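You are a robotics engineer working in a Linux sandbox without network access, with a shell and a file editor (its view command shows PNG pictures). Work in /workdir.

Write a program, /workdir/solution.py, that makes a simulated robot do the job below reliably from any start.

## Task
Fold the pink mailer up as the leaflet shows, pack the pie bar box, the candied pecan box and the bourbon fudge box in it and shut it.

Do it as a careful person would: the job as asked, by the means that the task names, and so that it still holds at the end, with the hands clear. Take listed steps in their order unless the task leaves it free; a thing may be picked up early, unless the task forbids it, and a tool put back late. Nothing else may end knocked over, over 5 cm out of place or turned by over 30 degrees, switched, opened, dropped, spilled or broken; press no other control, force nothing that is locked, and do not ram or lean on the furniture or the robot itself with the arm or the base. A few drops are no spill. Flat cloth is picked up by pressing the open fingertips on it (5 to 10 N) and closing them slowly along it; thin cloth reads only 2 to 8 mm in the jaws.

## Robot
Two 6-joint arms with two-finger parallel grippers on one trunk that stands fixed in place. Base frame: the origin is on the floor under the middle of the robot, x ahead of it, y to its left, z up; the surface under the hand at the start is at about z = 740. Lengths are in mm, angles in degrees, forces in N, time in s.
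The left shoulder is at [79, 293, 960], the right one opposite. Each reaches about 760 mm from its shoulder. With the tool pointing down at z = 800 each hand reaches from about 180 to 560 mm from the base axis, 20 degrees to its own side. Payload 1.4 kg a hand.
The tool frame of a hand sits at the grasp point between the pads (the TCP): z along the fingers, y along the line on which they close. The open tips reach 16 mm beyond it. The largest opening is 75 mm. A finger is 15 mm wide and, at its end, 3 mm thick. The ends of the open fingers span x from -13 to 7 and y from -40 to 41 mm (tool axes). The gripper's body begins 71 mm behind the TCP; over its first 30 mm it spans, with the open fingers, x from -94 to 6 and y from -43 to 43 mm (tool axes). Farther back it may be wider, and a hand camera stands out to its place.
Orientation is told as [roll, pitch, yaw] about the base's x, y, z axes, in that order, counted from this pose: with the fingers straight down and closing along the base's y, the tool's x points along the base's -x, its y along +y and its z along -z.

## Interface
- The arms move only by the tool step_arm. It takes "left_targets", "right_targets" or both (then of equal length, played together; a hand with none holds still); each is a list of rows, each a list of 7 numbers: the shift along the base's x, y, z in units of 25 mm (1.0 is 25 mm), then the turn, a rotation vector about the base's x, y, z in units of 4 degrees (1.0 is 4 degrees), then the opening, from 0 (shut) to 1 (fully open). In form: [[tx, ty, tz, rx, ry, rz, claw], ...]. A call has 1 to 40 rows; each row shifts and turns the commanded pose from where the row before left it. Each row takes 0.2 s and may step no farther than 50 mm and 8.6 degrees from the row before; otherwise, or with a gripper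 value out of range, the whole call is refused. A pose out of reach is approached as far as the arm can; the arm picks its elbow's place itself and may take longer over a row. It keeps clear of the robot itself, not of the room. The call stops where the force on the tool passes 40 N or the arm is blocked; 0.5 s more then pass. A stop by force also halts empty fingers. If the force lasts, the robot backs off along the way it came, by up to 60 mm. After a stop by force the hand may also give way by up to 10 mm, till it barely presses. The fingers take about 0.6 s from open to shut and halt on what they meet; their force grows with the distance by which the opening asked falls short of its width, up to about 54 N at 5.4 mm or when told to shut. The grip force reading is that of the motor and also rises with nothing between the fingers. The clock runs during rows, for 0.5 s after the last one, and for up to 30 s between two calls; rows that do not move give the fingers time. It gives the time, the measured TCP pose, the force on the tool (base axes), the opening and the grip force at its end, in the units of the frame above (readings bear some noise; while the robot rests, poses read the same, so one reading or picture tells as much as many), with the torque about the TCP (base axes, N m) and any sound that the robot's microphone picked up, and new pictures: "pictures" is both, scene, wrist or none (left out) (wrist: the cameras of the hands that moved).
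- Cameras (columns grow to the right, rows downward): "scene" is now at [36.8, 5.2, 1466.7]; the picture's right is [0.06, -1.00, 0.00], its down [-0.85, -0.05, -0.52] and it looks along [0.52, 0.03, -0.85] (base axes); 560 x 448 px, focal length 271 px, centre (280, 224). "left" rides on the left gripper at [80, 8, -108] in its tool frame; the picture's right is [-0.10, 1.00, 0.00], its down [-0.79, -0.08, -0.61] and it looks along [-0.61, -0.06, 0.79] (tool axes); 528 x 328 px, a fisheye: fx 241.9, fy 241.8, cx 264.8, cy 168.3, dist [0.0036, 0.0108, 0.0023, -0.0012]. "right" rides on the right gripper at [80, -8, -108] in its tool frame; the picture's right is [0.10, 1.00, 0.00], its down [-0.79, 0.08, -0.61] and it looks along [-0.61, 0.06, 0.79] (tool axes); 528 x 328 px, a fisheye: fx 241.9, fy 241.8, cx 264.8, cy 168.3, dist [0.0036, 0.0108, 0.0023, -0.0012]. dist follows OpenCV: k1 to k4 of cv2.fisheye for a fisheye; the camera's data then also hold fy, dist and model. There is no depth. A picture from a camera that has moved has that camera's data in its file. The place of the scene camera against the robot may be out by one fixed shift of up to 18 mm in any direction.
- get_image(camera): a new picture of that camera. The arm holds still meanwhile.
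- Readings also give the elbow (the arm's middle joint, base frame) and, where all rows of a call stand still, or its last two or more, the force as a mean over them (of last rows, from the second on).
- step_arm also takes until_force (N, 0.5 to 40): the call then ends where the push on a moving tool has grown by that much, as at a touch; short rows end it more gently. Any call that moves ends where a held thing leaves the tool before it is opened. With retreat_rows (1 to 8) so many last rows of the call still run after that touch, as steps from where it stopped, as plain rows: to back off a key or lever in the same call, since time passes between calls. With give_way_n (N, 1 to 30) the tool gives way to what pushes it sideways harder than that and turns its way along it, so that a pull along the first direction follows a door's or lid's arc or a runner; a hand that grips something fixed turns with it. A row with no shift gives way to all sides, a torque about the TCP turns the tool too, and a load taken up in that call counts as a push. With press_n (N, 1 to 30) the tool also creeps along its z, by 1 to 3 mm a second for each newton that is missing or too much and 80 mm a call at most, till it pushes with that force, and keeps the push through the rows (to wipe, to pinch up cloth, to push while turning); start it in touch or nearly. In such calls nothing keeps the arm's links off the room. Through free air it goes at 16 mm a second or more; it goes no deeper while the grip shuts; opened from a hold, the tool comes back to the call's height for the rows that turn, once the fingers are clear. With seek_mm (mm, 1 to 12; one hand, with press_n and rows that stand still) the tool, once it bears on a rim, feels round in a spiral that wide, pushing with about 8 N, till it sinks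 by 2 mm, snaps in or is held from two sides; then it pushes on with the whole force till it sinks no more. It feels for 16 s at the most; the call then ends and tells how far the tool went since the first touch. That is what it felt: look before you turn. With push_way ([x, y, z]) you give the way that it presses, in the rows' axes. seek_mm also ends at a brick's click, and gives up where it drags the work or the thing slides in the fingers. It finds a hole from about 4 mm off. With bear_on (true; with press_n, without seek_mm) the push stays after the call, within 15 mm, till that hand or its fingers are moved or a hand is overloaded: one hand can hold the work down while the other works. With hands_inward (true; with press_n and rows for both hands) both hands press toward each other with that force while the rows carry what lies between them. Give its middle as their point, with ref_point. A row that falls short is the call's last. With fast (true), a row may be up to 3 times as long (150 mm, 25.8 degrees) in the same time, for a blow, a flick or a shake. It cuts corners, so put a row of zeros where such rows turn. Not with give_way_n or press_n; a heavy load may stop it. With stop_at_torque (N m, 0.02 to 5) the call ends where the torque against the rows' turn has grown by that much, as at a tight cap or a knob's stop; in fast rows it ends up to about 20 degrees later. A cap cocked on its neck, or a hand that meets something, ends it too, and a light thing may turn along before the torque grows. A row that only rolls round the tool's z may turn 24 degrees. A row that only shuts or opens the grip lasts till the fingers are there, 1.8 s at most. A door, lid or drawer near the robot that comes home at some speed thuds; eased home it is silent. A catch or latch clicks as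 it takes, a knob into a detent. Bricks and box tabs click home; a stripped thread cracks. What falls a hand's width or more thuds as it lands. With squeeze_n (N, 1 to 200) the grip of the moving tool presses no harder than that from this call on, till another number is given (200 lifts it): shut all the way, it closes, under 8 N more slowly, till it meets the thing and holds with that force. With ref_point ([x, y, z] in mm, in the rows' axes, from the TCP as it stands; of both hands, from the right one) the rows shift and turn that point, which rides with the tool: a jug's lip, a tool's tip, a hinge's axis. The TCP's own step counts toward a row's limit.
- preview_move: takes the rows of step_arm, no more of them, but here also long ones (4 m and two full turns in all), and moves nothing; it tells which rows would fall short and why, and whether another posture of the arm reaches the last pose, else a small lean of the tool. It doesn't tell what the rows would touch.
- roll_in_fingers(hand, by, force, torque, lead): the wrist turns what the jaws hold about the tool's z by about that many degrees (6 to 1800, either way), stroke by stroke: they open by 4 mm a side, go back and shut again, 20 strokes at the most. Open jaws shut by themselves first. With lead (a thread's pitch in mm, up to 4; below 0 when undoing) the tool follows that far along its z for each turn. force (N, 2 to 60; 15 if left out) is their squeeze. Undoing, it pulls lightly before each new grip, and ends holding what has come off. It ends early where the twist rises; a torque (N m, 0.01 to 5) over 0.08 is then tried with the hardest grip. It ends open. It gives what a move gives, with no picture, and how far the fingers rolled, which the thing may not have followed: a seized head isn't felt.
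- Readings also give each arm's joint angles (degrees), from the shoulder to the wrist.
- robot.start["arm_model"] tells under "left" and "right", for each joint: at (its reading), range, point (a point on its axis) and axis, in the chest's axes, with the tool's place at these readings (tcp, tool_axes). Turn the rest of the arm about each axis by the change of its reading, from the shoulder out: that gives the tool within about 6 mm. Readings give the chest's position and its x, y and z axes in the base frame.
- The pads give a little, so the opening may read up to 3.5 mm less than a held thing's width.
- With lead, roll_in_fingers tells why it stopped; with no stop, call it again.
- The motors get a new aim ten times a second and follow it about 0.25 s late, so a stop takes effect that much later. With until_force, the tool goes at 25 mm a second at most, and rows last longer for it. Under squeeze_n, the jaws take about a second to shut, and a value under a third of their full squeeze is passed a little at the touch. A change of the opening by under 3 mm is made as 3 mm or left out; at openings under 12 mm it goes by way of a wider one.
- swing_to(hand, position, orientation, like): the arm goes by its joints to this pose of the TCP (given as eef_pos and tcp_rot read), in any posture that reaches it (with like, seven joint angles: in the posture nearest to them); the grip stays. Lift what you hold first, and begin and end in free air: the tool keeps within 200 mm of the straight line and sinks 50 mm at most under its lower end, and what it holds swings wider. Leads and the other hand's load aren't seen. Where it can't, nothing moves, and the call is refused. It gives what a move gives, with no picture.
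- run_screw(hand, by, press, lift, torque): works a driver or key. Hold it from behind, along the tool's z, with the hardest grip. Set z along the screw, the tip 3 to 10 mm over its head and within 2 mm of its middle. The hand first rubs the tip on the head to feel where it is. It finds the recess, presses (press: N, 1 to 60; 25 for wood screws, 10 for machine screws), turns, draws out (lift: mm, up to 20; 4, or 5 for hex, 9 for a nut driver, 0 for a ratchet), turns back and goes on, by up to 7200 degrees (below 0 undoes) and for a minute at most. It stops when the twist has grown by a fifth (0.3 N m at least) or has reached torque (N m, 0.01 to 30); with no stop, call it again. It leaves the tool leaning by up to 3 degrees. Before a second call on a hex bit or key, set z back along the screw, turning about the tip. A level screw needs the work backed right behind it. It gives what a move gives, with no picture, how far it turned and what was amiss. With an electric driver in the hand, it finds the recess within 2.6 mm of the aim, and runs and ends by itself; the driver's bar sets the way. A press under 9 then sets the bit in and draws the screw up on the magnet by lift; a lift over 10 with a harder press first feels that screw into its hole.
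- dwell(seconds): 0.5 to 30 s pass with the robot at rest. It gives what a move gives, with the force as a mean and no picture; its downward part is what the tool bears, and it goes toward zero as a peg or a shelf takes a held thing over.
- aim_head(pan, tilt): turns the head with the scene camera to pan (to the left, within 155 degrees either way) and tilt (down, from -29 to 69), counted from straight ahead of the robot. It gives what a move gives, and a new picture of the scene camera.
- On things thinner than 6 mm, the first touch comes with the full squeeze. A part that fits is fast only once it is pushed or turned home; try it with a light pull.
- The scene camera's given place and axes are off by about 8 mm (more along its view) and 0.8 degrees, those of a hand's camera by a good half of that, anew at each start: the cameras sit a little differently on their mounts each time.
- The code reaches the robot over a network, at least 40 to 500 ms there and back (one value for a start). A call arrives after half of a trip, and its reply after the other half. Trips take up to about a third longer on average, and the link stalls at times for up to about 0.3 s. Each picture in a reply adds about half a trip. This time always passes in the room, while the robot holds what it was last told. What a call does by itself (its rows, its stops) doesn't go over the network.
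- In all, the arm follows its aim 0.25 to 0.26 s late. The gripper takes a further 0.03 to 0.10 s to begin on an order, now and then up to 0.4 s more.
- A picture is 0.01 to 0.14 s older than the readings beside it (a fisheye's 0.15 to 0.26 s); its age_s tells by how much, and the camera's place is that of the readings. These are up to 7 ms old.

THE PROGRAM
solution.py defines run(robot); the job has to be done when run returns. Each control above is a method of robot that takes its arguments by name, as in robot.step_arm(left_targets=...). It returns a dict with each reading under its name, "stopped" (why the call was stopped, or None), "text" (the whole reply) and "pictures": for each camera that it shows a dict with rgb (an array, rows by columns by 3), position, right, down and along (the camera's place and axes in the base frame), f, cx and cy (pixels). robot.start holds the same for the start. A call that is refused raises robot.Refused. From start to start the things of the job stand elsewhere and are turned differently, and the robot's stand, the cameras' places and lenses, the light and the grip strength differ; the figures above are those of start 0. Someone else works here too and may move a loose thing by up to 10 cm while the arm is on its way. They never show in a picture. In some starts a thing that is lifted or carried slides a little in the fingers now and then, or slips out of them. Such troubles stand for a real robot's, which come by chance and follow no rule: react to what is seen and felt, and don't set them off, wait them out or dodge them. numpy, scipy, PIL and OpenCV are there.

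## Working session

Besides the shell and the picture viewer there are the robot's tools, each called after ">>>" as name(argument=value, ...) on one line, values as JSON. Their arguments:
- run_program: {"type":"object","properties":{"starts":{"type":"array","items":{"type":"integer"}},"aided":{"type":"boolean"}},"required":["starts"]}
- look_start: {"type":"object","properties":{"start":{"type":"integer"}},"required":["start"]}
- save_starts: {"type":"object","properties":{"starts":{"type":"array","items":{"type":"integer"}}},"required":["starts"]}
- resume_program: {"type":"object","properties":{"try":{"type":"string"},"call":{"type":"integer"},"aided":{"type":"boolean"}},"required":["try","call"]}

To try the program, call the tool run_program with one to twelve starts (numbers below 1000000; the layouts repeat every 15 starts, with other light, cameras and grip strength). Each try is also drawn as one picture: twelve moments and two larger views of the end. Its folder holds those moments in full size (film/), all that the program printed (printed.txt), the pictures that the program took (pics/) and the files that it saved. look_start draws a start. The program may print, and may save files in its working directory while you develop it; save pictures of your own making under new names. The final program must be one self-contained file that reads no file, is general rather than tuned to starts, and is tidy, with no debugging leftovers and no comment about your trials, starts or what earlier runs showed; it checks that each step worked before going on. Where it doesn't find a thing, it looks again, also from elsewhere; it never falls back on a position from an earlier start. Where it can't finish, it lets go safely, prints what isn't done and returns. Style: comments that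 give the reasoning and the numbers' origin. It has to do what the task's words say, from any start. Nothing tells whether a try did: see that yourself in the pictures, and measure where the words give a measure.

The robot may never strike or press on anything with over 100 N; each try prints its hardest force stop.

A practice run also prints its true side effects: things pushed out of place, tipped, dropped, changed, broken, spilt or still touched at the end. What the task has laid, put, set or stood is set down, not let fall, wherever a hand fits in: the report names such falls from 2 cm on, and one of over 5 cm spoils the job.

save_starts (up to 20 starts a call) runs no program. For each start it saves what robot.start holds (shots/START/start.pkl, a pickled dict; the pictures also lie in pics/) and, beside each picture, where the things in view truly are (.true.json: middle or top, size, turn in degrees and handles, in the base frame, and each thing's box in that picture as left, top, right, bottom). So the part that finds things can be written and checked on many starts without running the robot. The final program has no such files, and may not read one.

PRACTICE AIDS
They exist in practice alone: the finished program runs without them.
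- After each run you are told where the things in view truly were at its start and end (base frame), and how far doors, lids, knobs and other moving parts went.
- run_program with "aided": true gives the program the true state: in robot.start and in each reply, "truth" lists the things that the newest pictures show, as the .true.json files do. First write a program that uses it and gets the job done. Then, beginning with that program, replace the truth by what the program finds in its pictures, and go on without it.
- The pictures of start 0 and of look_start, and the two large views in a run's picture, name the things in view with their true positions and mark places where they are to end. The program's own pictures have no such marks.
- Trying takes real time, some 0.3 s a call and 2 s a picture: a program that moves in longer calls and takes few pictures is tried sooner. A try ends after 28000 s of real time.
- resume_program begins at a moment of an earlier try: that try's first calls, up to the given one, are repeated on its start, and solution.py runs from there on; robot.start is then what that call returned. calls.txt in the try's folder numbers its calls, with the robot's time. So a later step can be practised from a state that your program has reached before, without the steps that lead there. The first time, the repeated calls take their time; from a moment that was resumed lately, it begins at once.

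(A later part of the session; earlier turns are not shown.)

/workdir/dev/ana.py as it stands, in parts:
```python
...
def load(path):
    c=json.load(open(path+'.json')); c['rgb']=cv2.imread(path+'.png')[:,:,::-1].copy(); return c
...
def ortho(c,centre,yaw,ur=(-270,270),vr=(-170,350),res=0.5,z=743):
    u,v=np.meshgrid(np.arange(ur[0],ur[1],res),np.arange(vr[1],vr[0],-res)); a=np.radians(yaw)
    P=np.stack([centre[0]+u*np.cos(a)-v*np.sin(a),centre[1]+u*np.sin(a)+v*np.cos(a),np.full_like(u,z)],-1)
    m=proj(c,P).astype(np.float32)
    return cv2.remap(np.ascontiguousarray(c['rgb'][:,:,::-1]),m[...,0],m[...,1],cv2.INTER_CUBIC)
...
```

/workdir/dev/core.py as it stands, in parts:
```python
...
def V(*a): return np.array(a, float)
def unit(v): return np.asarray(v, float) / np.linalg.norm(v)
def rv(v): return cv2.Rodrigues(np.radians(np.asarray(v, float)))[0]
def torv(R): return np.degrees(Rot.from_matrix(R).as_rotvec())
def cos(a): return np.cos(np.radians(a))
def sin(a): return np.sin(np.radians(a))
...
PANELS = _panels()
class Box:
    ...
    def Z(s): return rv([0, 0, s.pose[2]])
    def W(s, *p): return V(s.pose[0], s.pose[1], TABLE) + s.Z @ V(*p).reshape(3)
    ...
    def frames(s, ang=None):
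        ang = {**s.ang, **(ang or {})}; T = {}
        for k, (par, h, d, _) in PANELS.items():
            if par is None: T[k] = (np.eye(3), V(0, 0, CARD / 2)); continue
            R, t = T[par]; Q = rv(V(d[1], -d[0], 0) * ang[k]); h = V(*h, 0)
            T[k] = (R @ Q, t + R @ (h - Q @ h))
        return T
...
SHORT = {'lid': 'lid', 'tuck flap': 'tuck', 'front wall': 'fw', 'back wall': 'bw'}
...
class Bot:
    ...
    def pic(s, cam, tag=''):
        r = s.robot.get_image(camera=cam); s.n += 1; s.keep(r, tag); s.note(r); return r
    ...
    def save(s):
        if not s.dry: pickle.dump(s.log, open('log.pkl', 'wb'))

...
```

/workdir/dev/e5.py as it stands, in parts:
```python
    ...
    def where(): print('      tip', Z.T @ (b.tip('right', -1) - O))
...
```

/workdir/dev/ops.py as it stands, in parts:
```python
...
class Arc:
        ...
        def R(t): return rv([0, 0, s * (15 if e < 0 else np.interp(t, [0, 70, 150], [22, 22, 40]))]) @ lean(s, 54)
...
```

>>> resume_program(try="069_start10", call=221, aided=true)

```text
start 10: the program ran to its end; ended at 609 s after 17 calls; force stops 0; side effects: none; picture: runs/070_start10/film.png
truly, at the start (base frame, mm): pink mailer middle [403.0, 2.0, 741.0], turned -95.0 degrees; pie bar box middle [452.0, 451.0, 750.0], turned -39.0 degrees; pink mailer inside top [407.0, 2.0, 743.0], turned -95.0 degrees; candied pecan box middle [526.0, 282.0, 750.0], turned -170.0 degrees; bourbon fudge box middle [488.0, -385.0, 750.0], turned -78.0 degrees; pink mailer left front ear middle [320.0, 139.0, 741.0], turned to -0.0 degrees (shut 90.0, open 0.0); pink mailer left inner wall middle [421.0, 206.0, 741.0], turned to 0.0 degrees (shut 90.0, open 0.0); pink mailer left wall top middle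 [418.0, 171.0, 741.0], turned to 0.0 degrees (shut 90.0, open 0.0); pink mailer left outer wall middle [415.0, 137.0, 741.0], turned to 0.0 degrees (shut 90.0, open 0.0); pink mailer right front ear middle [297.0, -117.0, 741.0], turned to -0.0 degrees (shut 90.0, open 0.0); pink mailer front wall middle [308.0, 11.0, 741.0], turned to 0.0 degrees (shut 90.0, open 0.0); pink mailer left back ear middle [508.0, 122.0, 741.0], turned to 0.0 degrees (shut 90.0, open 0.0); pink mailer right outer wall middle [390.0, -132.0, 741.0], turned to 0.0 degrees (shut 90.0, open 0.0); pink mailer right wall top middle [387.0, -167.0, 741.0], turned to 0.0 degrees (shut 90.0, open 0.0); pink mailer right inner wall middle [384.0, -201.0, 741.0], turned to 0.0 degrees (shut 90.0, open 0.0); pink mailer back wall middle [498.0, -7.0, 741.0], turned to -0.0 degrees (shut 90.0, open 0.0)
truly, at the end (base frame, mm): pink mailer middle [397.0, 99.0, 741.0], turned -165.0 degrees; pink mailer back wall middle [413.0, 37.0, 773.0], turned to 91.2 degrees (shut 90.0, open 0.0); pink mailer lid middle [397.0, 98.0, 803.0], turned to 89.9 degrees (shut 90.0, open 0.0); pink mailer tuck flap middle [381.0, 158.0, 774.0], turned to 89.8 degrees (shut 90.0, open 0.0); pink mailer front wall middle [380.0, 161.0, 773.0], turned to 89.0 degrees (shut 90.0, open 0.0); pink mailer left wall top middle [494.0, 124.0, 805.0], turned to 81.8 degrees (shut 90.0, open 0.0); pink mailer right back ear middle [309.0, 40.0, 771.0], turned to 89.6 degrees (shut 90.0, open 0.0); pink mailer left inner wall middle [490.0, 123.0, 774.0], turned to 97.5 degrees (shut 90.0, open 0.0); pink mailer right wall top middle [300.0, 73.0, 805.0], turned to 87.5 degrees (shut 90.0, open 0.0); pink mailer left outer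 wall middle [497.0, 125.0, 773.0], turned to 89.6 degrees (shut 90.0, open 0.0); pink mailer right lid wing middle [308.0, 76.0, 780.0], turned to 90.0 degrees (shut 90.0, open 0.0); pink mailer right front ear middle [291.0, 108.0, 772.0], turned to 89.6 degrees (shut 90.0, open 0.0); pink mailer right inner wall middle [304.0, 74.0, 774.0], turned to 91.8 degrees (shut 90.0, open 0.0); pink mailer right outer wall middle [297.0, 72.0, 773.0], turned to 89.6 degrees (shut 90.0, open 0.0)
truly, parts that move: pink mailer left front ear turns from 90 (shut) to 0 (open) degrees: -0 at the start, -0 to 89.6 on the way, 89.6 at the end; pink mailer left inner wall turns from 90 (shut) to 0 (open) degrees: 0 at the start, 0 to 97.5 on the way, 97.5 at the end; pink mailer left wall top turns from 90 (shut) to 0 (open) degrees: 0 at the start, 0 to 81.8 on the way, 81.8 at the end; pink mailer left outer wall turns from 90 (shut) to 0 (open) degrees: 0 at the start, 0 to 89.6 on the way, 89.6 at the end; pink mailer right front ear turns from 90 (shut) to 0 (open) degrees: -0 at the start, -0 to 89.6 on the way, 89.6 at the end; pink mailer front wall turns from 90 (shut) to 0 (open) degrees: 0 at the start, 0 to 90.2 on the way, 89 at the end; pink mailer left back ear turns from 90 (shut) to 0 (open) degrees: 0 at the start, 0 to 0 on the way, 0 at the end; pink mailer right outer wall turns from 90 (shut) to 0 (open) degrees: 0 at the start, 0 to 89.6 on the way, 89.6 at the end
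224 pinch r[-67,-48,37]F[0,-0,0] M389,6,-1 Lin=98 Lout=90 Ltop=82 Lwing=101 Rin=91 Rout=90 Rtop=88 Rwing=90 bw=90 fw=90 lid=-26
225 move r[-75,-59,38]F[-0,-2,0] M397,42,-85 Lin=98 Lout=90 Ltop=82 Lwing=101 Rin=91 Rout=90 Rtop=88 Rwing=90 bw=90 fw=89 lid=-26
228 backstop r[62,15,37]F[-0,-2,0] M397,45,-84 Lin=98 Lout=90 Ltop=82 Lwing=101 Rbe=90 Rin=91 Rout=90 Rtop=88 Rwing=90 bw=90 lid=-26
230 shut l[47,19,224]F[2,-2,1] M396,46,-84 Lfe=90 Lin=98 Ltop=82 Rbe=90 Rin=92 Rout=90 Rtop=88 Rwing=90 bw=91 lid=4 tuck=62
50.8
231 shut l[-3,18,178]F[-1,0,4] M396,46,-84 Lfe=90 Lin=98 Rbe=90 Rfe=90 Rin=92 Rout=90 Rtop=88 Rwing=90 bw=91 fw=89 lid=27 tuck=85
50.8
232 shut l[-13,17,130]F[-1,3,5] M397,45,-84 Lfe=90 Lin=98 Rbe=90 Rfe=90 Rin=92 Rout=90 Rtop=88 Rwing=90 bw=91 fw=89 lid=39 tuck=115
48.6
233 shut l[-18,20,108]F[-2,6,7] M398,44,-84 Lfe=90 Lin=98 Rbe=90 Rfe=90 Rin=92 Rout=90 Rtop=88 Rwing=90 bw=91 fw=89 lid=52 tuck=115
52.5
234 shut l[-17,20,96]F[-3,7,7] M399,44,-85 Lfe=90 Lin=98 Rbe=90 Rfe=90 Rin=92 Rout=90 Rtop=88 Rwing=90 bw=90 fw=89 lid=58 tuck=115
57.4
235 shut l[-14,22,81]F[-3,5,5] M399,44,-85 Lfe=90 Lin=98 Rbe=90 Rfe=90 Rin=92 Rout=90 Rtop=88 Rwing=90 bw=90 fw=89 lid=64 tuck=115
68.9
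236 close l[-24,24,84]F[-3,-1,5] M399,49,-84 Rbe=90 Rfe=90 Rin=92 Rout=90 Rtop=88 Rwing=90 bw=91 fw=89 lid=70 tuck=103
237 close l[-36,22,69]F[-1,-6,14] M395,75,-82,t3 Lin=98 Ltop=82 Rbe=90 Rfe=90 Rin=92 Rout=90 Rtop=88 Rwing=90 bw=91 fw=87 lid=88 tuck=91
238 off l[-48,21,148]F[0,-0,-1] r[144,-5,56]F[-0,0,-2] M397,99,-75 Lin=98 Lout=90 Ltop=82 Rbe=90 Rfe=90 Rin=92 Rout=90 Rtop=88 Rwing=90 bw=91 fw=89 lid=90 tuck=90
```

```bash
cd /workdir
python3 - <<'E'
import pickle
L=pickle.load(open('/workdir/runs/070_start10/log.pkl','rb'))
for r in L[-3:]:
    print(r['n'],[l[:200] for l in r['text'].split('\n') if not l.startswith(('left','right','chest','head','truth'))][:8])
E
./m.py 70 233l 235l 236l 237l 238l 238s c=3 2>&1 | tail -2
```

```text
236 ['time_s: 599.5']
237 ['time_s: 602.1']
238 ['time_s: 608.8']
```

View /workdir/tmp/a.png

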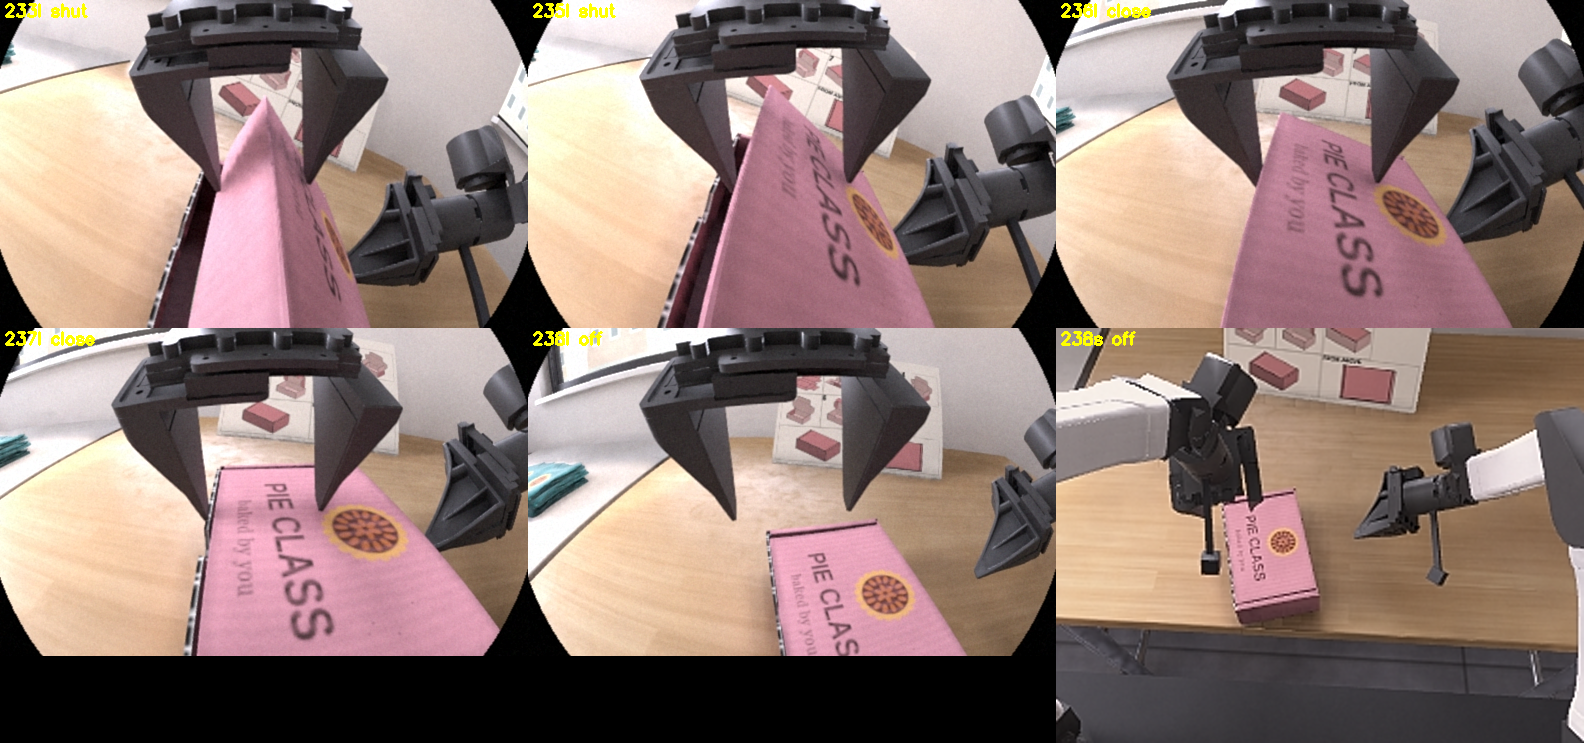

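```bash
cd /workdir; mkdir -p bak; cp -r dev bak/dev_070; cat dev/ana.py; cat m.py | head -40; ls runs/070_start10 runs/070_start10/pics | head -30; python3 - <<'E'
import pickle
L=pickle.load(open('/workdir/runs/070_start10/log.pkl','rb'))
r=L[-3]
print(r.keys())
for t in r['truth'][:4]: print(t)
print({k:(v if k!='rgb' else v.shape) for k,v in r['pictures']['left'].items()})
print(r['text'][:1800])
E
du -sh runs
```

```text
import numpy as np, cv2, json, pickle
def load(path):
    c=json.load(open(path+'.json')); c['rgb']=cv2.imread(path+'.png')[:,:,::-1].copy(); return c
def proj(c,P):
    d=np.asarray(P,float)-np.array(c['position']); x=d@np.array(c['right']); y=d@np.array(c['down']); z=d@np.array(c['along'])
    if c.get('model')=='fisheye':
        r=np.hypot(x,y)+1e-9; t=np.arctan2(r,z); k=c['dist']; td=t*(1+k[0]*t**2+k[1]*t**4+k[2]*t**6+k[3]*t**8)
        return np.stack([c['cx']+c['f']*td*x/r, c['cy']+c['fy']*td*y/r],-1)
    return np.stack([c['cx']+c['f']*x/z,c['cy']+c['f']*y/z],-1)
def ray(c,uv):
    uv=np.asarray(uv,float); x=(uv[...,0]-c['cx'])/c['f']; y=(uv[...,1]-c['cy'])/c.get('fy',c['f']); z=np.ones_like(x)
    if c.get('model')=='fisheye':
        td=np.hypot(x,y)+1e-9; t=td.copy(); k=c['dist']
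        for _ in range(8): t=td/(1+k[0]*t**2+k[1]*t**4+k[2]*t**6+k[3]*t**8)
        x,y,z=x/td*np.sin(t),y/td*np.sin(t),np.cos(t)
    d=x[...,None]*np.array(c['right'])+y[...,None]*np.array(c['down'])+z[...,None]*np.array(c['along'])
    return d/np.linalg.norm(d,axis=-1,keepdims=True)
def ortho(c,centre,yaw,ur=(-270,270),vr=(-170,350),res=0.5,z=743):
    u,v=np.meshgrid(np.arange(ur[0],ur[1],res),np.arange(vr[1],vr[0],-res)); a=np.radians(yaw)
    P=np.stack([centre[0]+u*np.cos(a)-v*np.sin(a),centre[1]+u*np.sin(a)+v*np.cos(a),np.full_like(u,z)],-1)
    m=proj(c,P).astype(np.float32)
    return cv2.remap(np.ascontiguousarray(c['rgb'][:,:,::-1]),m[...,0],m[...,1],cv2.INTER_CUBIC)
def mont(paths, out='/workdir/tmp/a.png', cols=3, f=1.0, crop=None):
    ims=[]
    for p in paths:
        im=cv2.imread(p)
        if im is None: print('missing',p); continue
        if im.shape[0]==328: im=cv2.rotate(im,cv2.ROTATE_180)
        elif crop is not None: im=im[crop[1]:crop[3],crop[0]:crop[2]]
        s=528*f/im.shape[1]; im=cv2.resize(im,None,fx=s,fy=s,interpolation=cv2.INTER_CUBIC if s>1 else cv2.INTER_AREA)
        cv2.putText(im,p.split('/')[-1][:-4],(4,16),0,.55,(0,255,255),2); ims.append(im)
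    rows=[]
    for k in range(0,len(ims),cols):
        r=ims[k:k+cols]; H=max(i.shape[0] for i in r); W=ims[0].shape[1]
        row=np.zeros((H,W*cols,3),np.uint8)
        for j,i in enumerate(r): row[:i.shape[0],j*W:j*W+min(W,i.shape[1])]=i[:,:W]
        rows.append(row)
    cv2.imwrite(out,np.vstack(rows))
#!/usr/bin/env python3
# usage: m.py RUN 12r 13l 14-20s ... [c=3] [f=1.0] [crop=x0,y0,x1,y1]   (numbers: calls in log.pkl)
import sys,glob,pickle,cv2,numpy as np
d=glob.glob(f'/workdir/runs/{int(sys.argv[1]):03d}_*')[0]; cols=3; f=1.; crop=None; out='a'; P=[]
L=pickle.load(open(d+'/log.pkl','rb'))
def dec(p):
    im=p['rgb']
    return cv2.imdecode(im,1) if im.ndim==1 else im[:,:,::-1].copy()
for a in sys.argv[2:]:
    if a.startswith('c='): cols=int(a[2:])
    elif a.startswith('f='): f=float(a[2:])
    elif a.startswith('o='): out=a[2:]
    elif a.startswith('crop='): crop=list(map(int,a[5:].split(',')))
    else:
        num=a.rstrip('rls'); lo,hi=(map(int,num.split('-')) if '-' in num else (int(num),)*2)
        for i,r in enumerate(L):
            n=r.get('n',i+1)
            for ch in a[len(num):]:
                cam={'r':'right','l':'left','s':'scene'}[ch]
                if lo<=n<=hi and cam in (r.get('pictures') or {}): P.append((f"{n}{ch} {r.get('tag','')}",dec(r['pictures'][cam])))
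ims=[]
for name,im in P:
    if im.shape[0]==328: im=cv2.rotate(im,cv2.ROTATE_180)
    else:
        c=crop or (140,110,420,330); im=im[c[1]:c[3],c[0]:c[2]]
    s=528*f/im.shape[1]; im=cv2.resize(im,None,fx=s,fy=s,interpolation=cv2.INTER_CUBIC if s>1 else cv2.INTER_AREA)
    cv2.putText(im,name,(4,16),0,.55,(0,255,255),2); ims.append(im)
rows=[]; W=ims[0].shape[1]
for k in range(0,len(ims),cols):
    r=ims[k:k+cols]; H=max(i.shape[0] for i in r); row=np.zeros((H,W*cols,3),np.uint8)
    for j,i in enumerate(r): row[:i.shape[0],j*W:j*W+min(W,i.shape[1])]=i[:,:W]
    rows.append(row)
cv2.imwrite(f'/workdir/tmp/{out}.png',np.vstack(rows))
runs/070_start10:
calls.txt
film
film.png
log.pkl
pics
printed.txt
solution.py

runs/070_start10/pics:
284_scene.json
284_scene.png
288_scene.json
288_scene.png
289_scene.json
289_scene.png
291_right.json
291_right.png
291_scene.json
291_scene.png
292_left.json
292_left.png
292_scene.json
292_scene.png
293_left.json
293_left.png
293_scene.json
293_scene.png
294_left.json
294_left.png
dict_keys(['stopped', 'text', 'time_s', 'left_eef_pos', 'left_tcp_rot', 'left_ft_force', 'left_ft_torque', 'left_width', 'left_gripper_force', 'left_joint angles', 'left_elbow', 'right_eef_pos', 'right_tcp_rot', 'right_ft_force', 'right_ft_torque', 'right_width', 'right_gripper_force', 'right_joint angles', 'right_elbow', "left joints allow a turn about the tool's z of", 'chest position', 'chest axes', 'head pan, tilt', 'truth', 'pictures', 'n', 'tag', 'cmd'])
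{'name': 'pink mailer', 'centre': [399.0, 49.0, 741.0], 'size': [206.0, 128.0, 3.0], 'yaw': -174.0, 'tilt': 0, 'foot_top_z': [740.0, 743.0]}
{'name': 'pink mailer back wall', 'centre': [406.0, -14.0, 773.0], 'moves': 'turns', 'axis': [-0.99, -0.1, 0.0], 'pivot': [406.0, -15.0, 741.0], 'now': 91.2, 'shut_open': [90.0, 0.0]}
{'name': 'pink mailer lid', 'centre': [400.0, 45.0, 825.0], 'moves': 'turns', 'axis': [-0.99, -0.1, 0.0], 'pivot': [406.0, -14.0, 804.0], 'now': 69.8, 'shut_open': [90.0, 0.0]}
{'name': 'pink mailer tuck flap', 'centre': [393.0, 106.0, 817.0], 'handles': [[393.0, 109.0, 797.0]], 'moves': 'turns', 'axis': [-0.99, -0.1, 0.0], 'pivot': [394.0, 103.0, 845.0], 'now': 102.8, 'shut_open': [90.0, 0.0]}
{'position': array([295.2,  79. , 902.1]), 'right': array([ 0.0048,  0.9988, -0.048 ]), 'down': array([0.4471, 0.0409, 0.8935]), 'along': array([ 0.8945, -0.0257, -0.4464]), 'f': 241.9, 'cx': 264.8, 'cy': 168.3, 'fy': 241.8, 'dist': array([ 0.0036,  0.0108,  0.0023, -0.0012]), 'model': 'fisheye', 'age_s': 0.23, 'rgb': (328, 528, 3)}
time_s: 599.5
left_eef_pos: [414.7, 75.8, 839.2]
left_tcp_rot: [-5.7, -25.2, 7.2]
left_ft_force: [-3.3, -1.3, 4.7]
left_ft_torque: [-0.29, 0.0, 0.04]
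left_width: 69.3
left_gripper_force: 4.0
left_joint angles: [33.3, 25.9, 0.0, 106.7, 24.1, 101.5, 36.8]
left_elbow: [173.2, 225.8, 1197.1]
right_eef_pos: [418.3, -29.3, 783.7]
right_tcp_rot: [58.0, -12.9, -2.0]
right_ft_force: [-1.2, -0.6, 1.7]
right_ft_torque: [-0.04, -0.03, 0.01]
right_width: 0.0
right_gripper_force: 41.2
right_joint angles: [18.9, 45.6, 0.0, 113.6, -17.7, 41.4, 31.7]
right_elbow: [256.9, -232.1, 1145.0]
left joints allow a turn about the tool's z of: [160.0, -80.0]
chest position: [0.1, -0.3, 960.0]
chest axes: [[1.0, 0.0, 0.0001], [0.0, 1.0, 0.0001], [-0.0001, -0.0001, 1.0]]
head pan, tilt: [3.6, 60.3]
1.4G	runs
```

```bash
cd /workdir; python3 - <<'E'
import pickle,cv2,numpy as np
ims=[]
for s in range(15):
    st=pickle.load(open(f'shots/{s}/start.pkl','rb'))
    a=st['pictures']['scene']['rgb'][60:340,70:490]
    ims.append(a)
M=np.vstack([np.hstack(ims[i:i+4]+[np.zeros_like(a)]*(4-len(ims[i:i+4]))) for i in range(0,15,4)])
cv2.imwrite('tmp/a.png',M[...,::-1])
E
```

```text
(no output)
```

View /workdir/tmp/a.png

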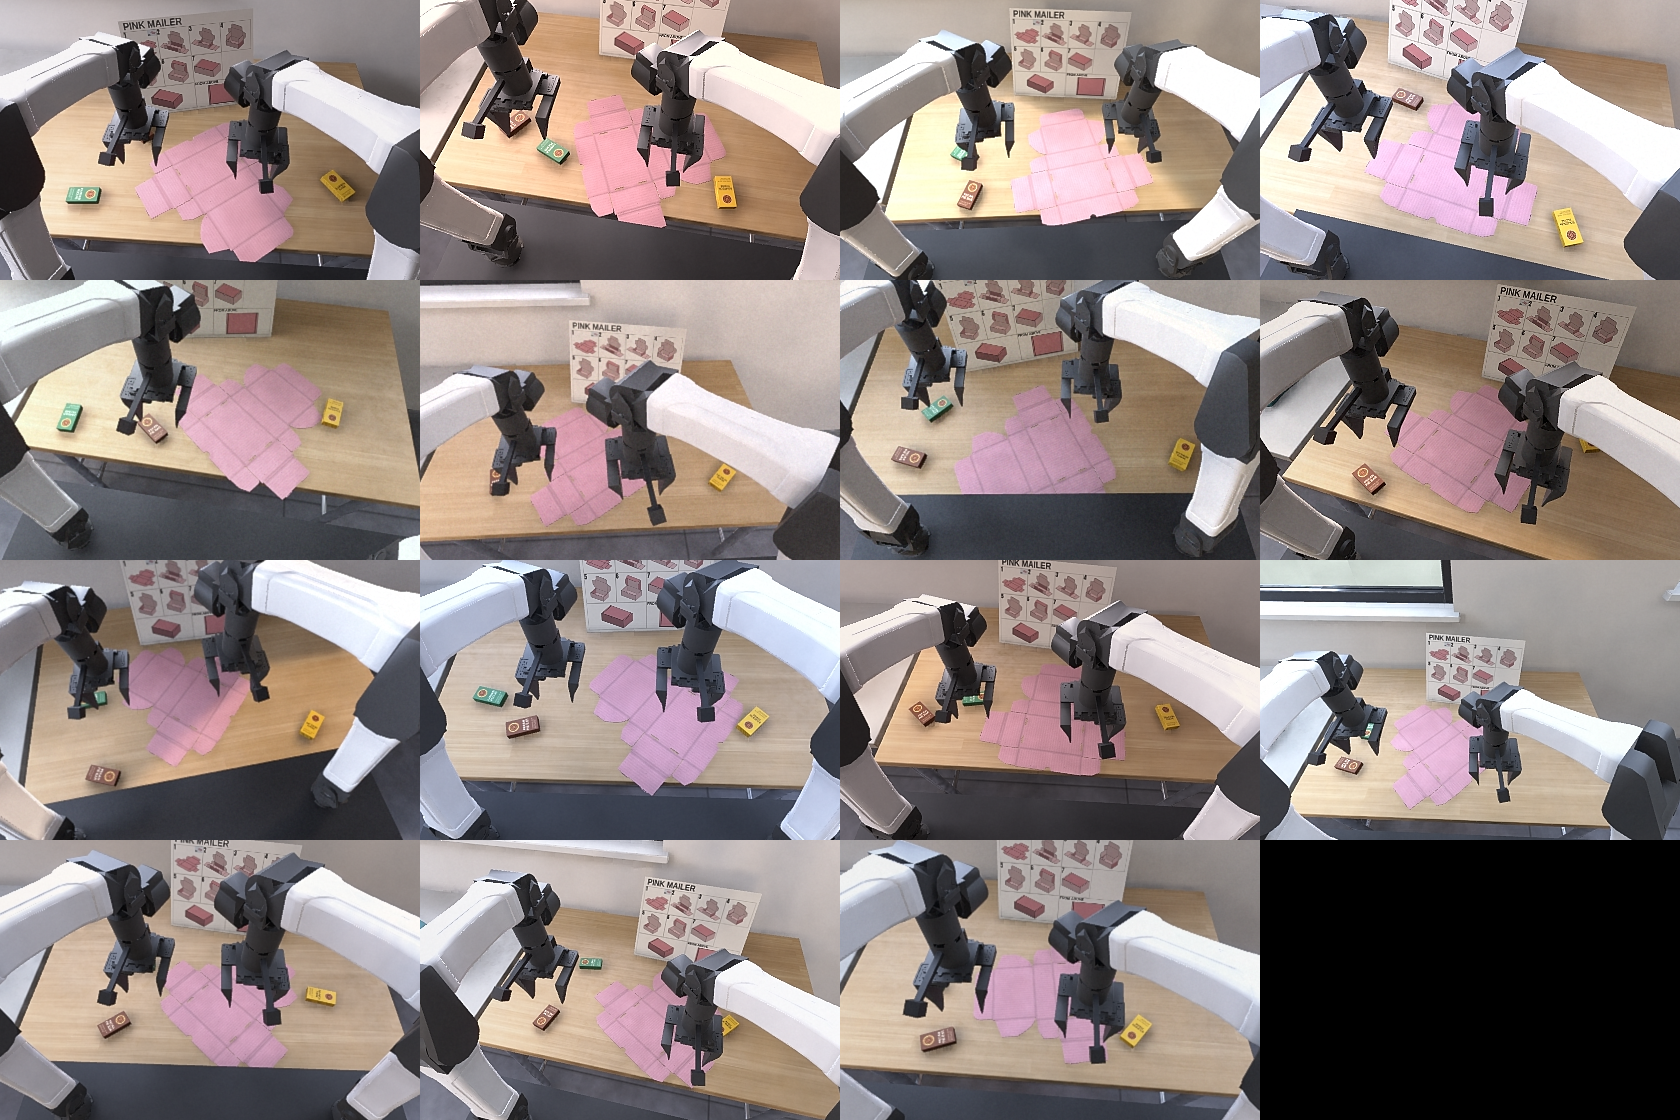

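```bash
cd /workdir; df -h . | tail -1; cat > tmp/g1.py <<'E'
import json,numpy as np,collections,pickle,cv2
D=collections.defaultdict(list)
for s in range(15):
    T={}
    for c in ('scene','left','right'):
        for t in json.load(open(f'shots/{s}/pics/000_{c}.true.json'))['things']: T[t['name']]=t
    m=T['pink mailer']; a=np.radians(m['yaw']+90); R=np.array([[np.cos(a),np.sin(a)],[-np.sin(a),np.cos(a)]])
    for k,t in T.items():
        if 'pivot' in t:
            D[k].append(np.r_[R@(np.array(t['centre'][:2])-m['centre'][:2]),R@(np.array(t['pivot'][:2])-m['centre'][:2]),R@np.array(t['axis'][:2])])
for k,v in sorted(D.items()): print(k[12:],len(v),np.round(np.mean(v,0),1))
for s in range(15):
    st=pickle.load(open(f'shots/{s}/start.pkl','rb')); print(s,st['head pan, tilt'],np.round(st['chest position']),[ (round(p['f']),p['rgb'].shape[:2]) for p in st['pictures'].values()], np.round(st['pictures']['scene']['position']), np.round(st['pictures']['scene']['right'],2))
E
python3 tmp/g1.py; python3 - <<'E'
import pickle,cv2,numpy as np
ims=[]
for s in (0,1,2,3,4,6,8,9):
    st=pickle.load(open(f'/workdir/shots/{s}/start.pkl','rb'))
    row=[]
    for c in ('scene','right'):
        a=st['pictures'][c]['rgb'][:328,:528] if c!='scene' else st['pictures'][c]['rgb'][40:368,16:544]
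        L=np.log(cv2.GaussianBlur(a.astype(np.float32),(0,0),.7)+12)
        m=(L[...,0]+L[...,2])/2-L[...,1]
        row+=[a[...,::-1] if c!='scene' else None,cv2.applyColorMap(np.clip((m+.1)*640,0,255).astype(np.uint8),cv2.COLORMAP_TURBO)]
    ims.append(cv2.resize(np.hstack([r for r in row if r is not None]),None,fx=.55,fy=.55,interpolation=cv2.INTER_AREA))
cv2.imwrite('/workdir/tmp/a.png',np.hstack([np.vstack(ims[:4]),np.vstack(ims[4:])]))
E
```

```text
/dev/vda        252G  2.8G   79G   4% /
back wall 13 [95.6 -0.3 63.8 -0.2 -0.  -1. ]
front wall 14 [-95.3   0.1 -64.1  -0.    0.    1. ]
left back ear 10 [ 94.2 128.4  96.2  99.6   1.   -0. ]
left front ear 13 [-94.4 128.4 -96.3  99.8   1.   -0. ]
left inner wall 11 [-1.000e-01  2.041e+02 -2.000e-01  1.730e+02  1.000e+00 -0.000e+00]
left lid wing 6 [190.5 115.1 187.3  91.7   1.   -0. ]
left outer wall 13 [ -0.  134.9  -0.  103.4   1.   -0. ]
left wall top 13 [ 0.000e+00  1.697e+02 -1.000e-01  1.663e+02  1.000e+00 -0.000e+00]
lid 7 [189.2  -0.5 127.   -0.4  -0.   -1. ]
right back ear 9 [  94.2 -128.7   96.1  -99.9   -1.     0. ]
right front ear 13 [ -94.5 -128.5  -96.2  -99.9   -1.     0. ]
right inner wall 9 [-3.000e-01 -2.041e+02 -1.000e-01 -1.730e+02 -1.000e+00  0.000e+00]
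right lid wing 6 [ 190.6 -116.   187.6  -92.8   -1.     0. ]
right outer wall 12 [  -0.3 -135.    -0.3 -103.3   -1.     0. ]
right wall top 10 [  -0.3 -169.8   -0.3 -166.    -1.     0. ]
tuck flap 6 [279.6  -0.6 251.3  -0.5  -0.   -1. ]
0 [3.6, 58.7] [  0.   0. 960.] [(271, (448, 560)), (242, (328, 528)), (242, (328, 528))] [  37.    5. 1467.] [ 0.06 -1.    0.  ]
1 [10.0, 63.1] [  0.   0. 960.] [(274, (448, 560)), (242, (328, 528)), (242, (328, 528))] [  29.   13. 1461.] [ 0.17 -0.98  0.  ]
2 [-2.5, 62.0] [  0.   0. 960.] [(238, (448, 560)), (242, (328, 528)), (242, (328, 528))] [  32.   -3. 1462.] [-0.04 -1.    0.  ]
3 [12.9, 61.5] [ -0.  -0. 960.] [(289, (448, 560)), (242, (328, 528)), (242, (328, 528))] [  30.   18. 1463.] [ 0.22 -0.97  0.  ]
4 [9.1, 64.3] [ -0.  -0. 960.] [(269, (448, 560)), (242, (328, 528)), (242, (328, 528))] [  27.   12. 1459.] [ 0.16 -0.99  0.  ]
5 [-2.7, 54.7] [ -0.   0. 960.] [(247, (448, 560)), (242, (328, 528)), (242, (328, 528))] [  43.   -4. 1473.] [-0.05 -1.    0.  ]
6 [-0.1, 65.4] [  0.  -0. 960.] [(254, (448, 560)), (242, (328, 528)), (242, (328, 528))] [  26.   -0. 1458.] [-0. -1.  0.]
7 [17.3, 55.6] [  0.   0. 960.] [(277, (448, 560)), (242, (328, 528)), (242, (328, 528))] [  38.   26. 1471.] [ 0.3  -0.95  0.  ]
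8 [-11.1, 65.7] [  0.   0. 960.] [(235, (448, 560)), (242, (328, 528)), (242, (328, 528))] [  24.  -14. 1457.] [-0.19 -0.98  0.  ]
9 [1.5, 62.2] [ -0.   0. 960.] [(276, (448, 560)), (242, (328, 528)), (242, (328, 528))] [  31.    2. 1462.] [ 0.03 -1.    0.  ]
10 [3.6, 60.3] [  0.  -0. 960.] [(248, (448, 560)), (242, (328, 528)), (242, (328, 528))] [  34.    5. 1464.] [ 0.06 -1.    0.  ]
11 [2.0, 52.1] [  0.  -0. 960.] [(212, (448, 560)), (242, (328, 528)), (242, (328, 528))] [  46.    3. 1477.] [ 0.03 -1.    0.  ]
12 [1.3, 63.0] [ -0.  -0. 960.] [(248, (448, 560)), (242, (328, 528)), (242, (328, 528))] [  30.    2. 1461.] [ 0.02 -1.    0.  ]
13 [13.4, 55.8] [ -0.   0. 960.] [(239, (448, 560)), (242, (328, 528)), (242, (328, 528))] [  39.   20. 1471.] [ 0.23 -0.97  0.  ]
14 [3.6, 60.4] [  0.  -0. 960.] [(280, (448, 560)), (242, (328, 528)), (242, (328, 528))] [  34.    5. 1464.] [ 0.06 -1.    0.  ]
```

View /workdir/tmp/a.png

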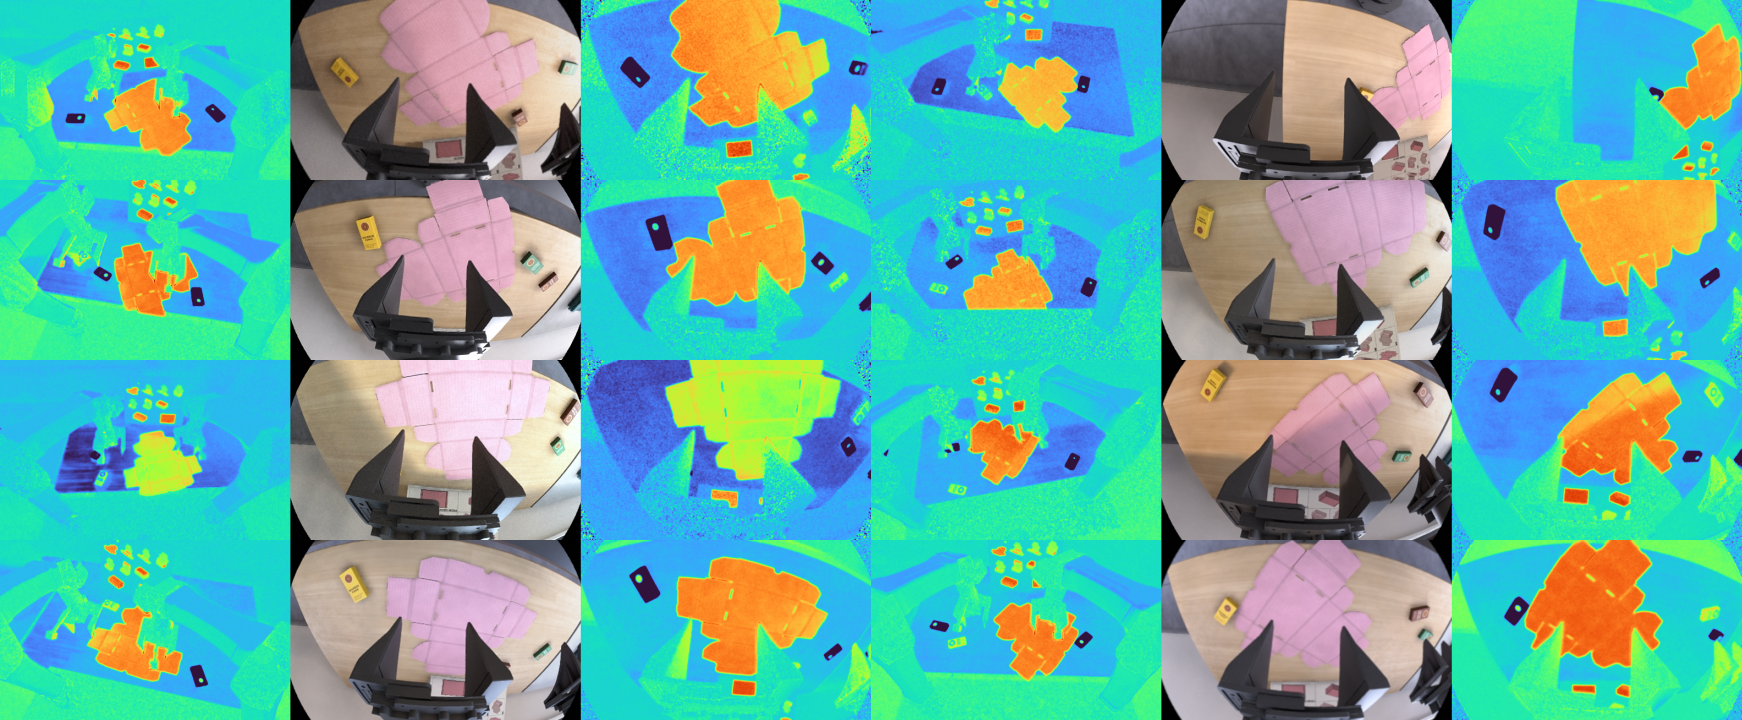

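```bash
cd /workdir; cat > dev/see.py <<'E'

class View:
    """One picture with its camera: R (columns right, down, along) and p, in the base frame."""
    def __init__(s, pic):
        s.R = Rot.from_matrix(np.array([pic['right'], pic['down'], pic['along']], float).T).as_matrix(); s.p = V(*pic['position'])
        s.f = V(pic['f'], pic.get('fy', pic['f'])); s.c = V(pic['cx'], pic['cy']); s.dist = pic.get('dist')
        s.rgb = np.asarray(pic['rgb']); s.size = V(*s.rgb.shape[1::-1])
        s.log = np.log(cv2.GaussianBlur(s.rgb.astype(np.float32), (0, 0), .7) + 12)
        s.pink = (s.log[..., 0] + s.log[..., 2]) / 2 - s.log[..., 1]
        s.hidden = np.zeros(s.pink.shape, np.uint8)
        if s.dist is not None:
            dark = cv2.morphologyEx((s.rgb.max(2) < 14).astype(np.uint8), cv2.MORPH_OPEN, np.ones((5, 5)))
            s.hidden = cv2.dilate(dark, np.ones((9, 9)))
    def bend(s, t): return 1 + t * t * np.polyval(np.asarray(s.dist)[::-1], t * t)
    def project(s, P):
        d = (P - s.p) @ s.R
        if s.dist is None: return s.c + s.f * d[..., :2] / np.maximum(d[..., 2:], 1)
        r = np.linalg.norm(d[..., :2], axis=-1, keepdims=True) + 1e-9; t = np.arctan2(r, d[..., 2:])
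        return s.c + s.f * d[..., :2] / r * t * s.bend(np.minimum(t, 1.6))
    def rays(s, uv):
        xy = (uv - s.c) / s.f; r = np.linalg.norm(xy, axis=-1, keepdims=True) + 1e-9
        if s.dist is None: t = np.arctan(r)
        else: t = r / s.bend(np.minimum(r / s.bend(np.minimum(r, 1.6)), 1.6))
        return np.concatenate([xy / r * np.sin(t), np.cos(t)], -1) @ s.R.T
    def pick(s, img, uv, outside=0):
        m = uv.astype(np.float32).reshape(len(uv), -1, 2)
        return cv2.remap(img, m, None, cv2.INTER_LINEAR, borderMode=cv2.BORDER_CONSTANT, borderValue=outside).reshape(*uv.shape[:-1], *img.shape[2:])

NAMES = list(PANELS)
def _outline():
    K, P, N, hulls = [], [], [], []
    for k, name in enumerate(NAMES):
        poly = np.array(PANELS[name][3], float)
        if cv2.contourArea(poly.astype(np.float32), True) < 0: poly = poly[::-1]
        for a, b in zip(poly, np.roll(poly, -1, 0)):
            n = int(round(np.linalg.norm(b - a) / 6)); e = unit(b - a)
            for t in (np.arange(n) + .5) / max(n, 1): K.append(k); P.append((*(a + t * (b - a)), 0)); N.append((e[1], -e[0], 0))
        h = cv2.convexHull(poly.astype(np.float32))[:, 0].astype(float); e = np.roll(h, -1, 0) - h
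        n = e[:, ::-1] * (1, -1) / np.linalg.norm(e, axis=1, keepdims=True)
        hulls.append((n.T, (n * h).sum(1)))
    return np.array(K), np.array(P), np.array(N), hulls
EDGE_K, EDGE_P, EDGE_N, HULLS = _outline()

def placed(box):
    """axes and origins of all panels in the base frame"""
    T = box.frames(); Z, o = box.Z, box.W(0, 0, 0)
    return np.array([Z @ T[n][0] for n in NAMES]), np.array([Z @ T[n][1] + o for n in NAMES])
def cast(Rs, ts, eye, d):
    """distance along each ray to the first panel that it meets, and that panel (-1: none)"""
    far = np.full(len(d), np.inf); hit = np.full(len(d), -1)
    for k, (R, t, (n, c)) in enumerate(zip(Rs, ts, HULLS)):
        o = (eye - t) @ R; e = d @ R; u = (np.sign(o[2]) * CARD / 2 - o[2]) / (e[:, 2] + 1e-12)
        ok = (u > 0) & (u < far) & ((o[:2] + u[:, None] * e[:, :2]) @ n < c + .4).all(1)
        far[ok] = u[ok]; hit[ok] = k
    return far, hit
def edges(view, box):
    """the outline points that the view shows: place, pixel, outward normal, panel, and the panel seen beyond"""
    Rs, ts = placed(box); R = Rs[EDGE_K]; X = np.einsum('nij,nj->ni', R, EDGE_P) + ts[EDGE_K]
    face = ((view.p - X) * R[:, :, 2]).sum(1); X = X + np.sign(face)[:, None] * R[:, :, 2] * CARD / 2
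    N = np.einsum('nij,nj->ni', R, EDGE_N); uv = view.project(X); dist = np.linalg.norm(X - view.p, axis=1)
    t = view.project(X + np.cross(R[:, :, 2], N)) - uv; n = t[:, ::-1] * (1, -1) / (np.linalg.norm(t, axis=1, keepdims=True) + 1e-9)
    n *= np.sign((n * (view.project(X + N) - uv)).sum(1))[:, None]
    ok = (abs(face) > .06 * dist) & (dist > 30) & (uv > 4).all(1) & (uv < view.size - 5).all(1)
    X, uv, n, K, dist = X[ok], uv[ok], n[ok], EDGE_K[ok], dist[ok]
    if not len(X): return X, uv, n, K, K
    far, hit = cast(Rs, ts, view.p, view.rays(np.r_[uv - 1.5 * n, uv + 2.5 * n])); m = len(X)
    beyond = hit[m:]; flush = (beyond >= 0) & (abs((Rs[K, :, 2] * Rs[beyond, :, 2]).sum(1)) > .97) & (far[m:] < dist + 12)
    ok = (hit[:m] == K) & ~flush & (view.pick(view.hidden, uv, 1) == 0)
    return X[ok], uv[ok], n[ok], K[ok], beyond[ok]
def search(view, uv, n, inner, reach):
    """looks along the normals for the edge: shift in pixels and strength"""
    steps = np.arange(-reach - 2, reach + 3.); Q = uv[:, None] + steps[:, None] * n[:, None]
    drop = lambda p: (p[:, :-4] + p[:, 1:-3] - p[:, 3:-1] - p[:, 4:]) / 2
    r = drop(view.pick(view.pink, Q)) / .2
    r = np.where(inner[:, None], np.maximum(r, abs(drop(view.pick(view.log[..., 0], Q))) / .3), r)
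    hid = view.pick(view.hidden, Q, 1); r[(hid[:, :-4] > 0) | (hid[:, 4:] > 0)] = 0
    w = np.minimum(r, 1) + .2 * r; i = (w * np.exp(-.5 * (steps[2:-2] / reach) ** 2))[:, 1:-1].argmax(1) + 1; j = np.arange(len(i))
    a, b, c = r[j, i - 1], r[j, i], r[j, i + 1]
    return steps[2:-2][i] + np.clip((a - c) / (2 * np.minimum(a - 2 * b + c, -1e-6)), -1, 1), b
E
cat > dev/fit0.py <<'E'
# dev helpers: per-picture camera fit with the true box
import pickle, glob, json
exec(open('/workdir/dev/core.py').read()+open('/workdir/dev/see.py').read())
def truebox(tr, box=None):
    box = box or Box()
    for t in tr:
        if t['name'] == 'pink mailer': box.pose = V(*t['centre'][:2], (t['yaw'] + 270) % 360 - 180); box.tilt = t['tilt']
        if 'now' in t: box.ang[SHORT[t['name'][12:]]] = t['now']
    return box
def fitcam(v, box, reaches=(24,16,10,6,4,3,3), inner_w=0., sig=(10,4)):
    p0, R0_ = v.p.copy(), v.R.copy()
    for reach in reaches:
        X, uv, n, K, bey = edges(v, box)
        if len(X) < 20: return None
        d, st = search(v, uv, n, bey >= 0, reach)
        G = np.stack([((v.project(X + e * .1) - uv) * n).sum(1) / .1 for e in np.eye(3)], 1)
        J = -np.c_[G, np.radians(np.cross(X - v.p, G))]
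        w0 = np.clip((st - .2) / .3, 0, 1) * np.where(bey >= 0, inner_w, 1); x0 = np.r_[v.p - p0, torv(v.R @ R0_.T)]; Pi = np.diag(np.repeat(1 / np.array(sig) ** 2., 3)); x = np.zeros(6)
        for it in range(8):
            e = d - J @ x; c = max(.7, reach / 2 / (1 + it * .6)); w = w0 / (1 + (e / c) ** 2) ** 2 / 4
            H = J.T @ (J * w[:, None]) + Pi; x = np.linalg.solve(H, J.T @ (w * d) - Pi @ x0)
        v.p = v.p + x[:3]; v.R = rv(x[3:]) @ v.R
    sil = bey < 0
    return dict(H=H - Pi, n=int(sil.sum()), good=float(((abs(e) < 1.5) & (st > .3))[sil].mean()) if sil.any() else 0, dp=v.p - p0, dr=torv(v.R @ R0_.T))
def draw(v, box, f=1):
    im = cv2.resize(v.rgb[..., ::-1].copy(), None, fx=f, fy=f, interpolation=cv2.INTER_CUBIC)
    im[cv2.resize(v.hidden, None, fx=f, fy=f) > 0, 0] = 160
    X, uv, n, K, bey = edges(v, box)
    for p, b in zip(uv, bey): cv2.circle(im, tuple(np.round((p + .5) * f - .5).astype(int)), 1, (0, 255, 0) if b < 0 else (255, 255, 0), -1)
    return im
E
cat > tmp/f1.py <<'E'
exec(open('dev/fit0.py').read())
import time
acc=0;wt=0
u,w=np.meshgrid(np.arange(-260,260,.5),np.arange(330,-150,-.5))
for s in range(15):
    st=pickle.load(open(f'shots/{s}/start.pkl','rb'))
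    box=truebox(json.load(open(f'shots/{s}/pics/000_scene.true.json'))['things'])
    for c in ('scene','left','right'):
        v=View(st['pictures'][c]); t=time.time()
        v.hidden|=cv2.dilate(cv2.morphologyEx((v.rgb[...,0]<75).astype(np.uint8),cv2.MORPH_OPEN,np.ones((5,5))),np.ones((7,7)))
        r=fitcam(v,box)
        if r: print(s,c,r['n'],round(r['good'],2),r['dp'],r['dr'],round(time.time()-t,2))
        if r and r['good']>.7 and c!='scene':
            P=box.W(0,0,CARD)+np.stack([w,-u,0*u],-1)@box.Z.T; uv=v.project(P)
            k=(v.pick(v.hidden,uv,1)==0)*(200/np.linalg.norm(P-v.p,axis=-1))**8
            acc=acc+v.pick(v.rgb.astype(np.float32),uv)*k[...,None]; wt=wt+k
im=(acc/(wt[...,None]+1e-12))[...,::-1].astype(np.uint8).copy(); np.save('tmp/ortho.npy',im)
im=cv2.resize(im,None,fx=1.5,fy=1.5,interpolation=cv2.INTER_CUBIC)
for n in NAMES: cv2.polylines(im,[np.array([((260-y)*3*16,(330-x)*3*16) for x,y in PANELS[n][3]]).astype(np.int32)],True,(0,120,0),1,cv2.LINE_AA,4)
cv2.imwrite('tmp/a.png',im)
E
python3 tmp/f1.py
```

```text
0 scene 207 0.86 [-2.9 -2.2  5.4] [-0.2  0.  -0.1] 0.09
0 left 217 0.93 [5.7 4.5 1.4] [-0.3  3.6 -0.4] 0.11
0 right 243 0.91 [ 3.5  4.4 -6.7] [-0.7  0.5 -2.6] 0.11
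1 scene 247 0.78 [-9.1  5.4 12.4] [ 0.1  1.2 -0.2] 0.1
1 left 236 0.87 [ 2.7 -2.7 -0.2] [-0.3  1.7  1.3] 0.11
1 right 224 0.85 [-0.1  3.2  4.2] [-1.3 -0.1 -1. ] 0.11
2 scene 250 0.92 [-12.5  -0.6   7.6] [-0.5  0.3  0.4] 0.1
2 left 255 0.8 [-0.5 -8.3 -4.5] [-0.2 -1.5  2.4] 0.09
2 right 215 0.98 [ 3.   3.4 -7.1] [-0.1 -2.6 -1.4] 0.1
3 scene 208 0.96 [ 1.3  2.1 -5.2] [-0.5 -0.2 -0.8] 0.1
3 left 263 0.97 [-2.1 -0.3  2.2] [-0.5 -0.4 -0.7] 0.11
3 right 255 0.98 [-8.2  8.9 -4. ] [-0.2 -1.5 -0.9] 0.11
4 scene 233 0.95 [ 2.6  5.7 -5.7] [-0.6  0.1 -0.5] 0.1
4 left 209 0.93 [-0.3  4.7 -1.3] [ 1.7 -0.4 -1.4] 0.11
4 right 198 0.9 [ 6.5  2.4 -2.4] [-0.6  0.6  1.1] 0.1
5 scene 146 0.91 [12.2  4.4 -6.7] [-0.6 -0.4 -0.3] 0.09
5 left 249 0.96 [-3.5 -5.5  5.3] [2.1 1.3 4.1] 0.11
5 right 244 0.98 [  3.2   1.4 -15. ] [-1.4 -2.4  3.6] 0.1
6 scene 180 0.97 [-0.2  0.7 -1.6] [ 0.3  0.6 -0.1] 0.1
6 left 139 0.92 [ 6.4 -5.6  3.7] [2.5 0.1 2.9] 0.09
6 right 172 0.99 [-1.4 -4.7  3.4] [ 0.1  2.2 -2.6] 0.1
7 scene 197 0.85 [ 6.4  4.4 -8.6] [-0.7  1.2  0.2] 0.1
7 left 256 0.96 [ 0.  -9.7 -5.5] [ 1.  -0.6  2.8] 0.11
7 right 235 0.97 [10.5  7.8  0.3] [-1.8  0.3 -2.4] 0.13
8 scene 211 0.97 [12.1  1.1 -9.2] [0.2 0.2 0.2] 0.09
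8 left 251 0.91 [ 3.9  2.2 -7.6] [-0.8 -0.3 -2.6] 0.09
8 right 248 0.98 [ 0.3  1.7 -6.7] [ 1.6 -1.3 -1.4] 0.09
9 scene 230 0.94 [-0.7 -6.8 -0.2] [0.3 0.9 0.2] 0.1
9 left 265 0.91 [ 1.1 -5.5 -0.4] [ 1.9 -0.6 -2.4] 0.11
9 right 239 0.93 [ 0.5 -4.2 -4.4] [ 1.2  1.5 -2.4] 0.1
10 scene 174 0.95 [-9.5 -0.9 -0.5] [-1.1 -0.3 -0.3] 0.12
10 left 272 0.89 [-2.9 -8.6  0.1] [0.5 0.1 4.7] 0.15
10 right 251 0.98 [ 1.7 -2.2 -0.4] [-1.8  0.6  1.5] 0.1
11 scene 209 0.98 [ 5.7  3.7 -2.9] [0.7 0.1 0.4] 0.1
11 left 271 0.92 [ 1.1 -6.5 -1.6] [ 0.5 -0.9  0.3] 0.11
11 right 259 0.9 [ 8.9 -1.3 -0.5] [-2.5  1.7  0.6] 0.11
12 scene 166 0.9 [-3.3  3.1  0.5] [-0.1  0.2 -0.1] 0.1
12 left 240 0.97 [ 0.3  8.2 -4.7] [ 0.7 -1.6 -4.7] 0.11
12 right 244 0.96 [-5.3  8.  -0.5] [1.7 0.5 0. ] 0.11
13 scene 190 0.86 [ 4.4  3.4 -3.1] [ 0.4 -0.3 -0.7] 0.12
13 left 300 0.75 [-4.8 -0.6 -0.5] [-0.6 -0.6  0.5] 0.14
13 right 207 0.82 [3.  1.3 7.5] [-2.9  0.7 -1. ] 0.11
14 scene 144 0.95 [ 4.8 -1.3 -0.4] [-1.1 -0.3  0.9] 0.11
14 left 254 0.96 [7.8 3.8 4.4] [-0.7  4.4  1.4] 0.13
14 right 219 0.93 [-1.3  0.6  2.1] [ 0.7  1.7 -3.3] 0.1
```

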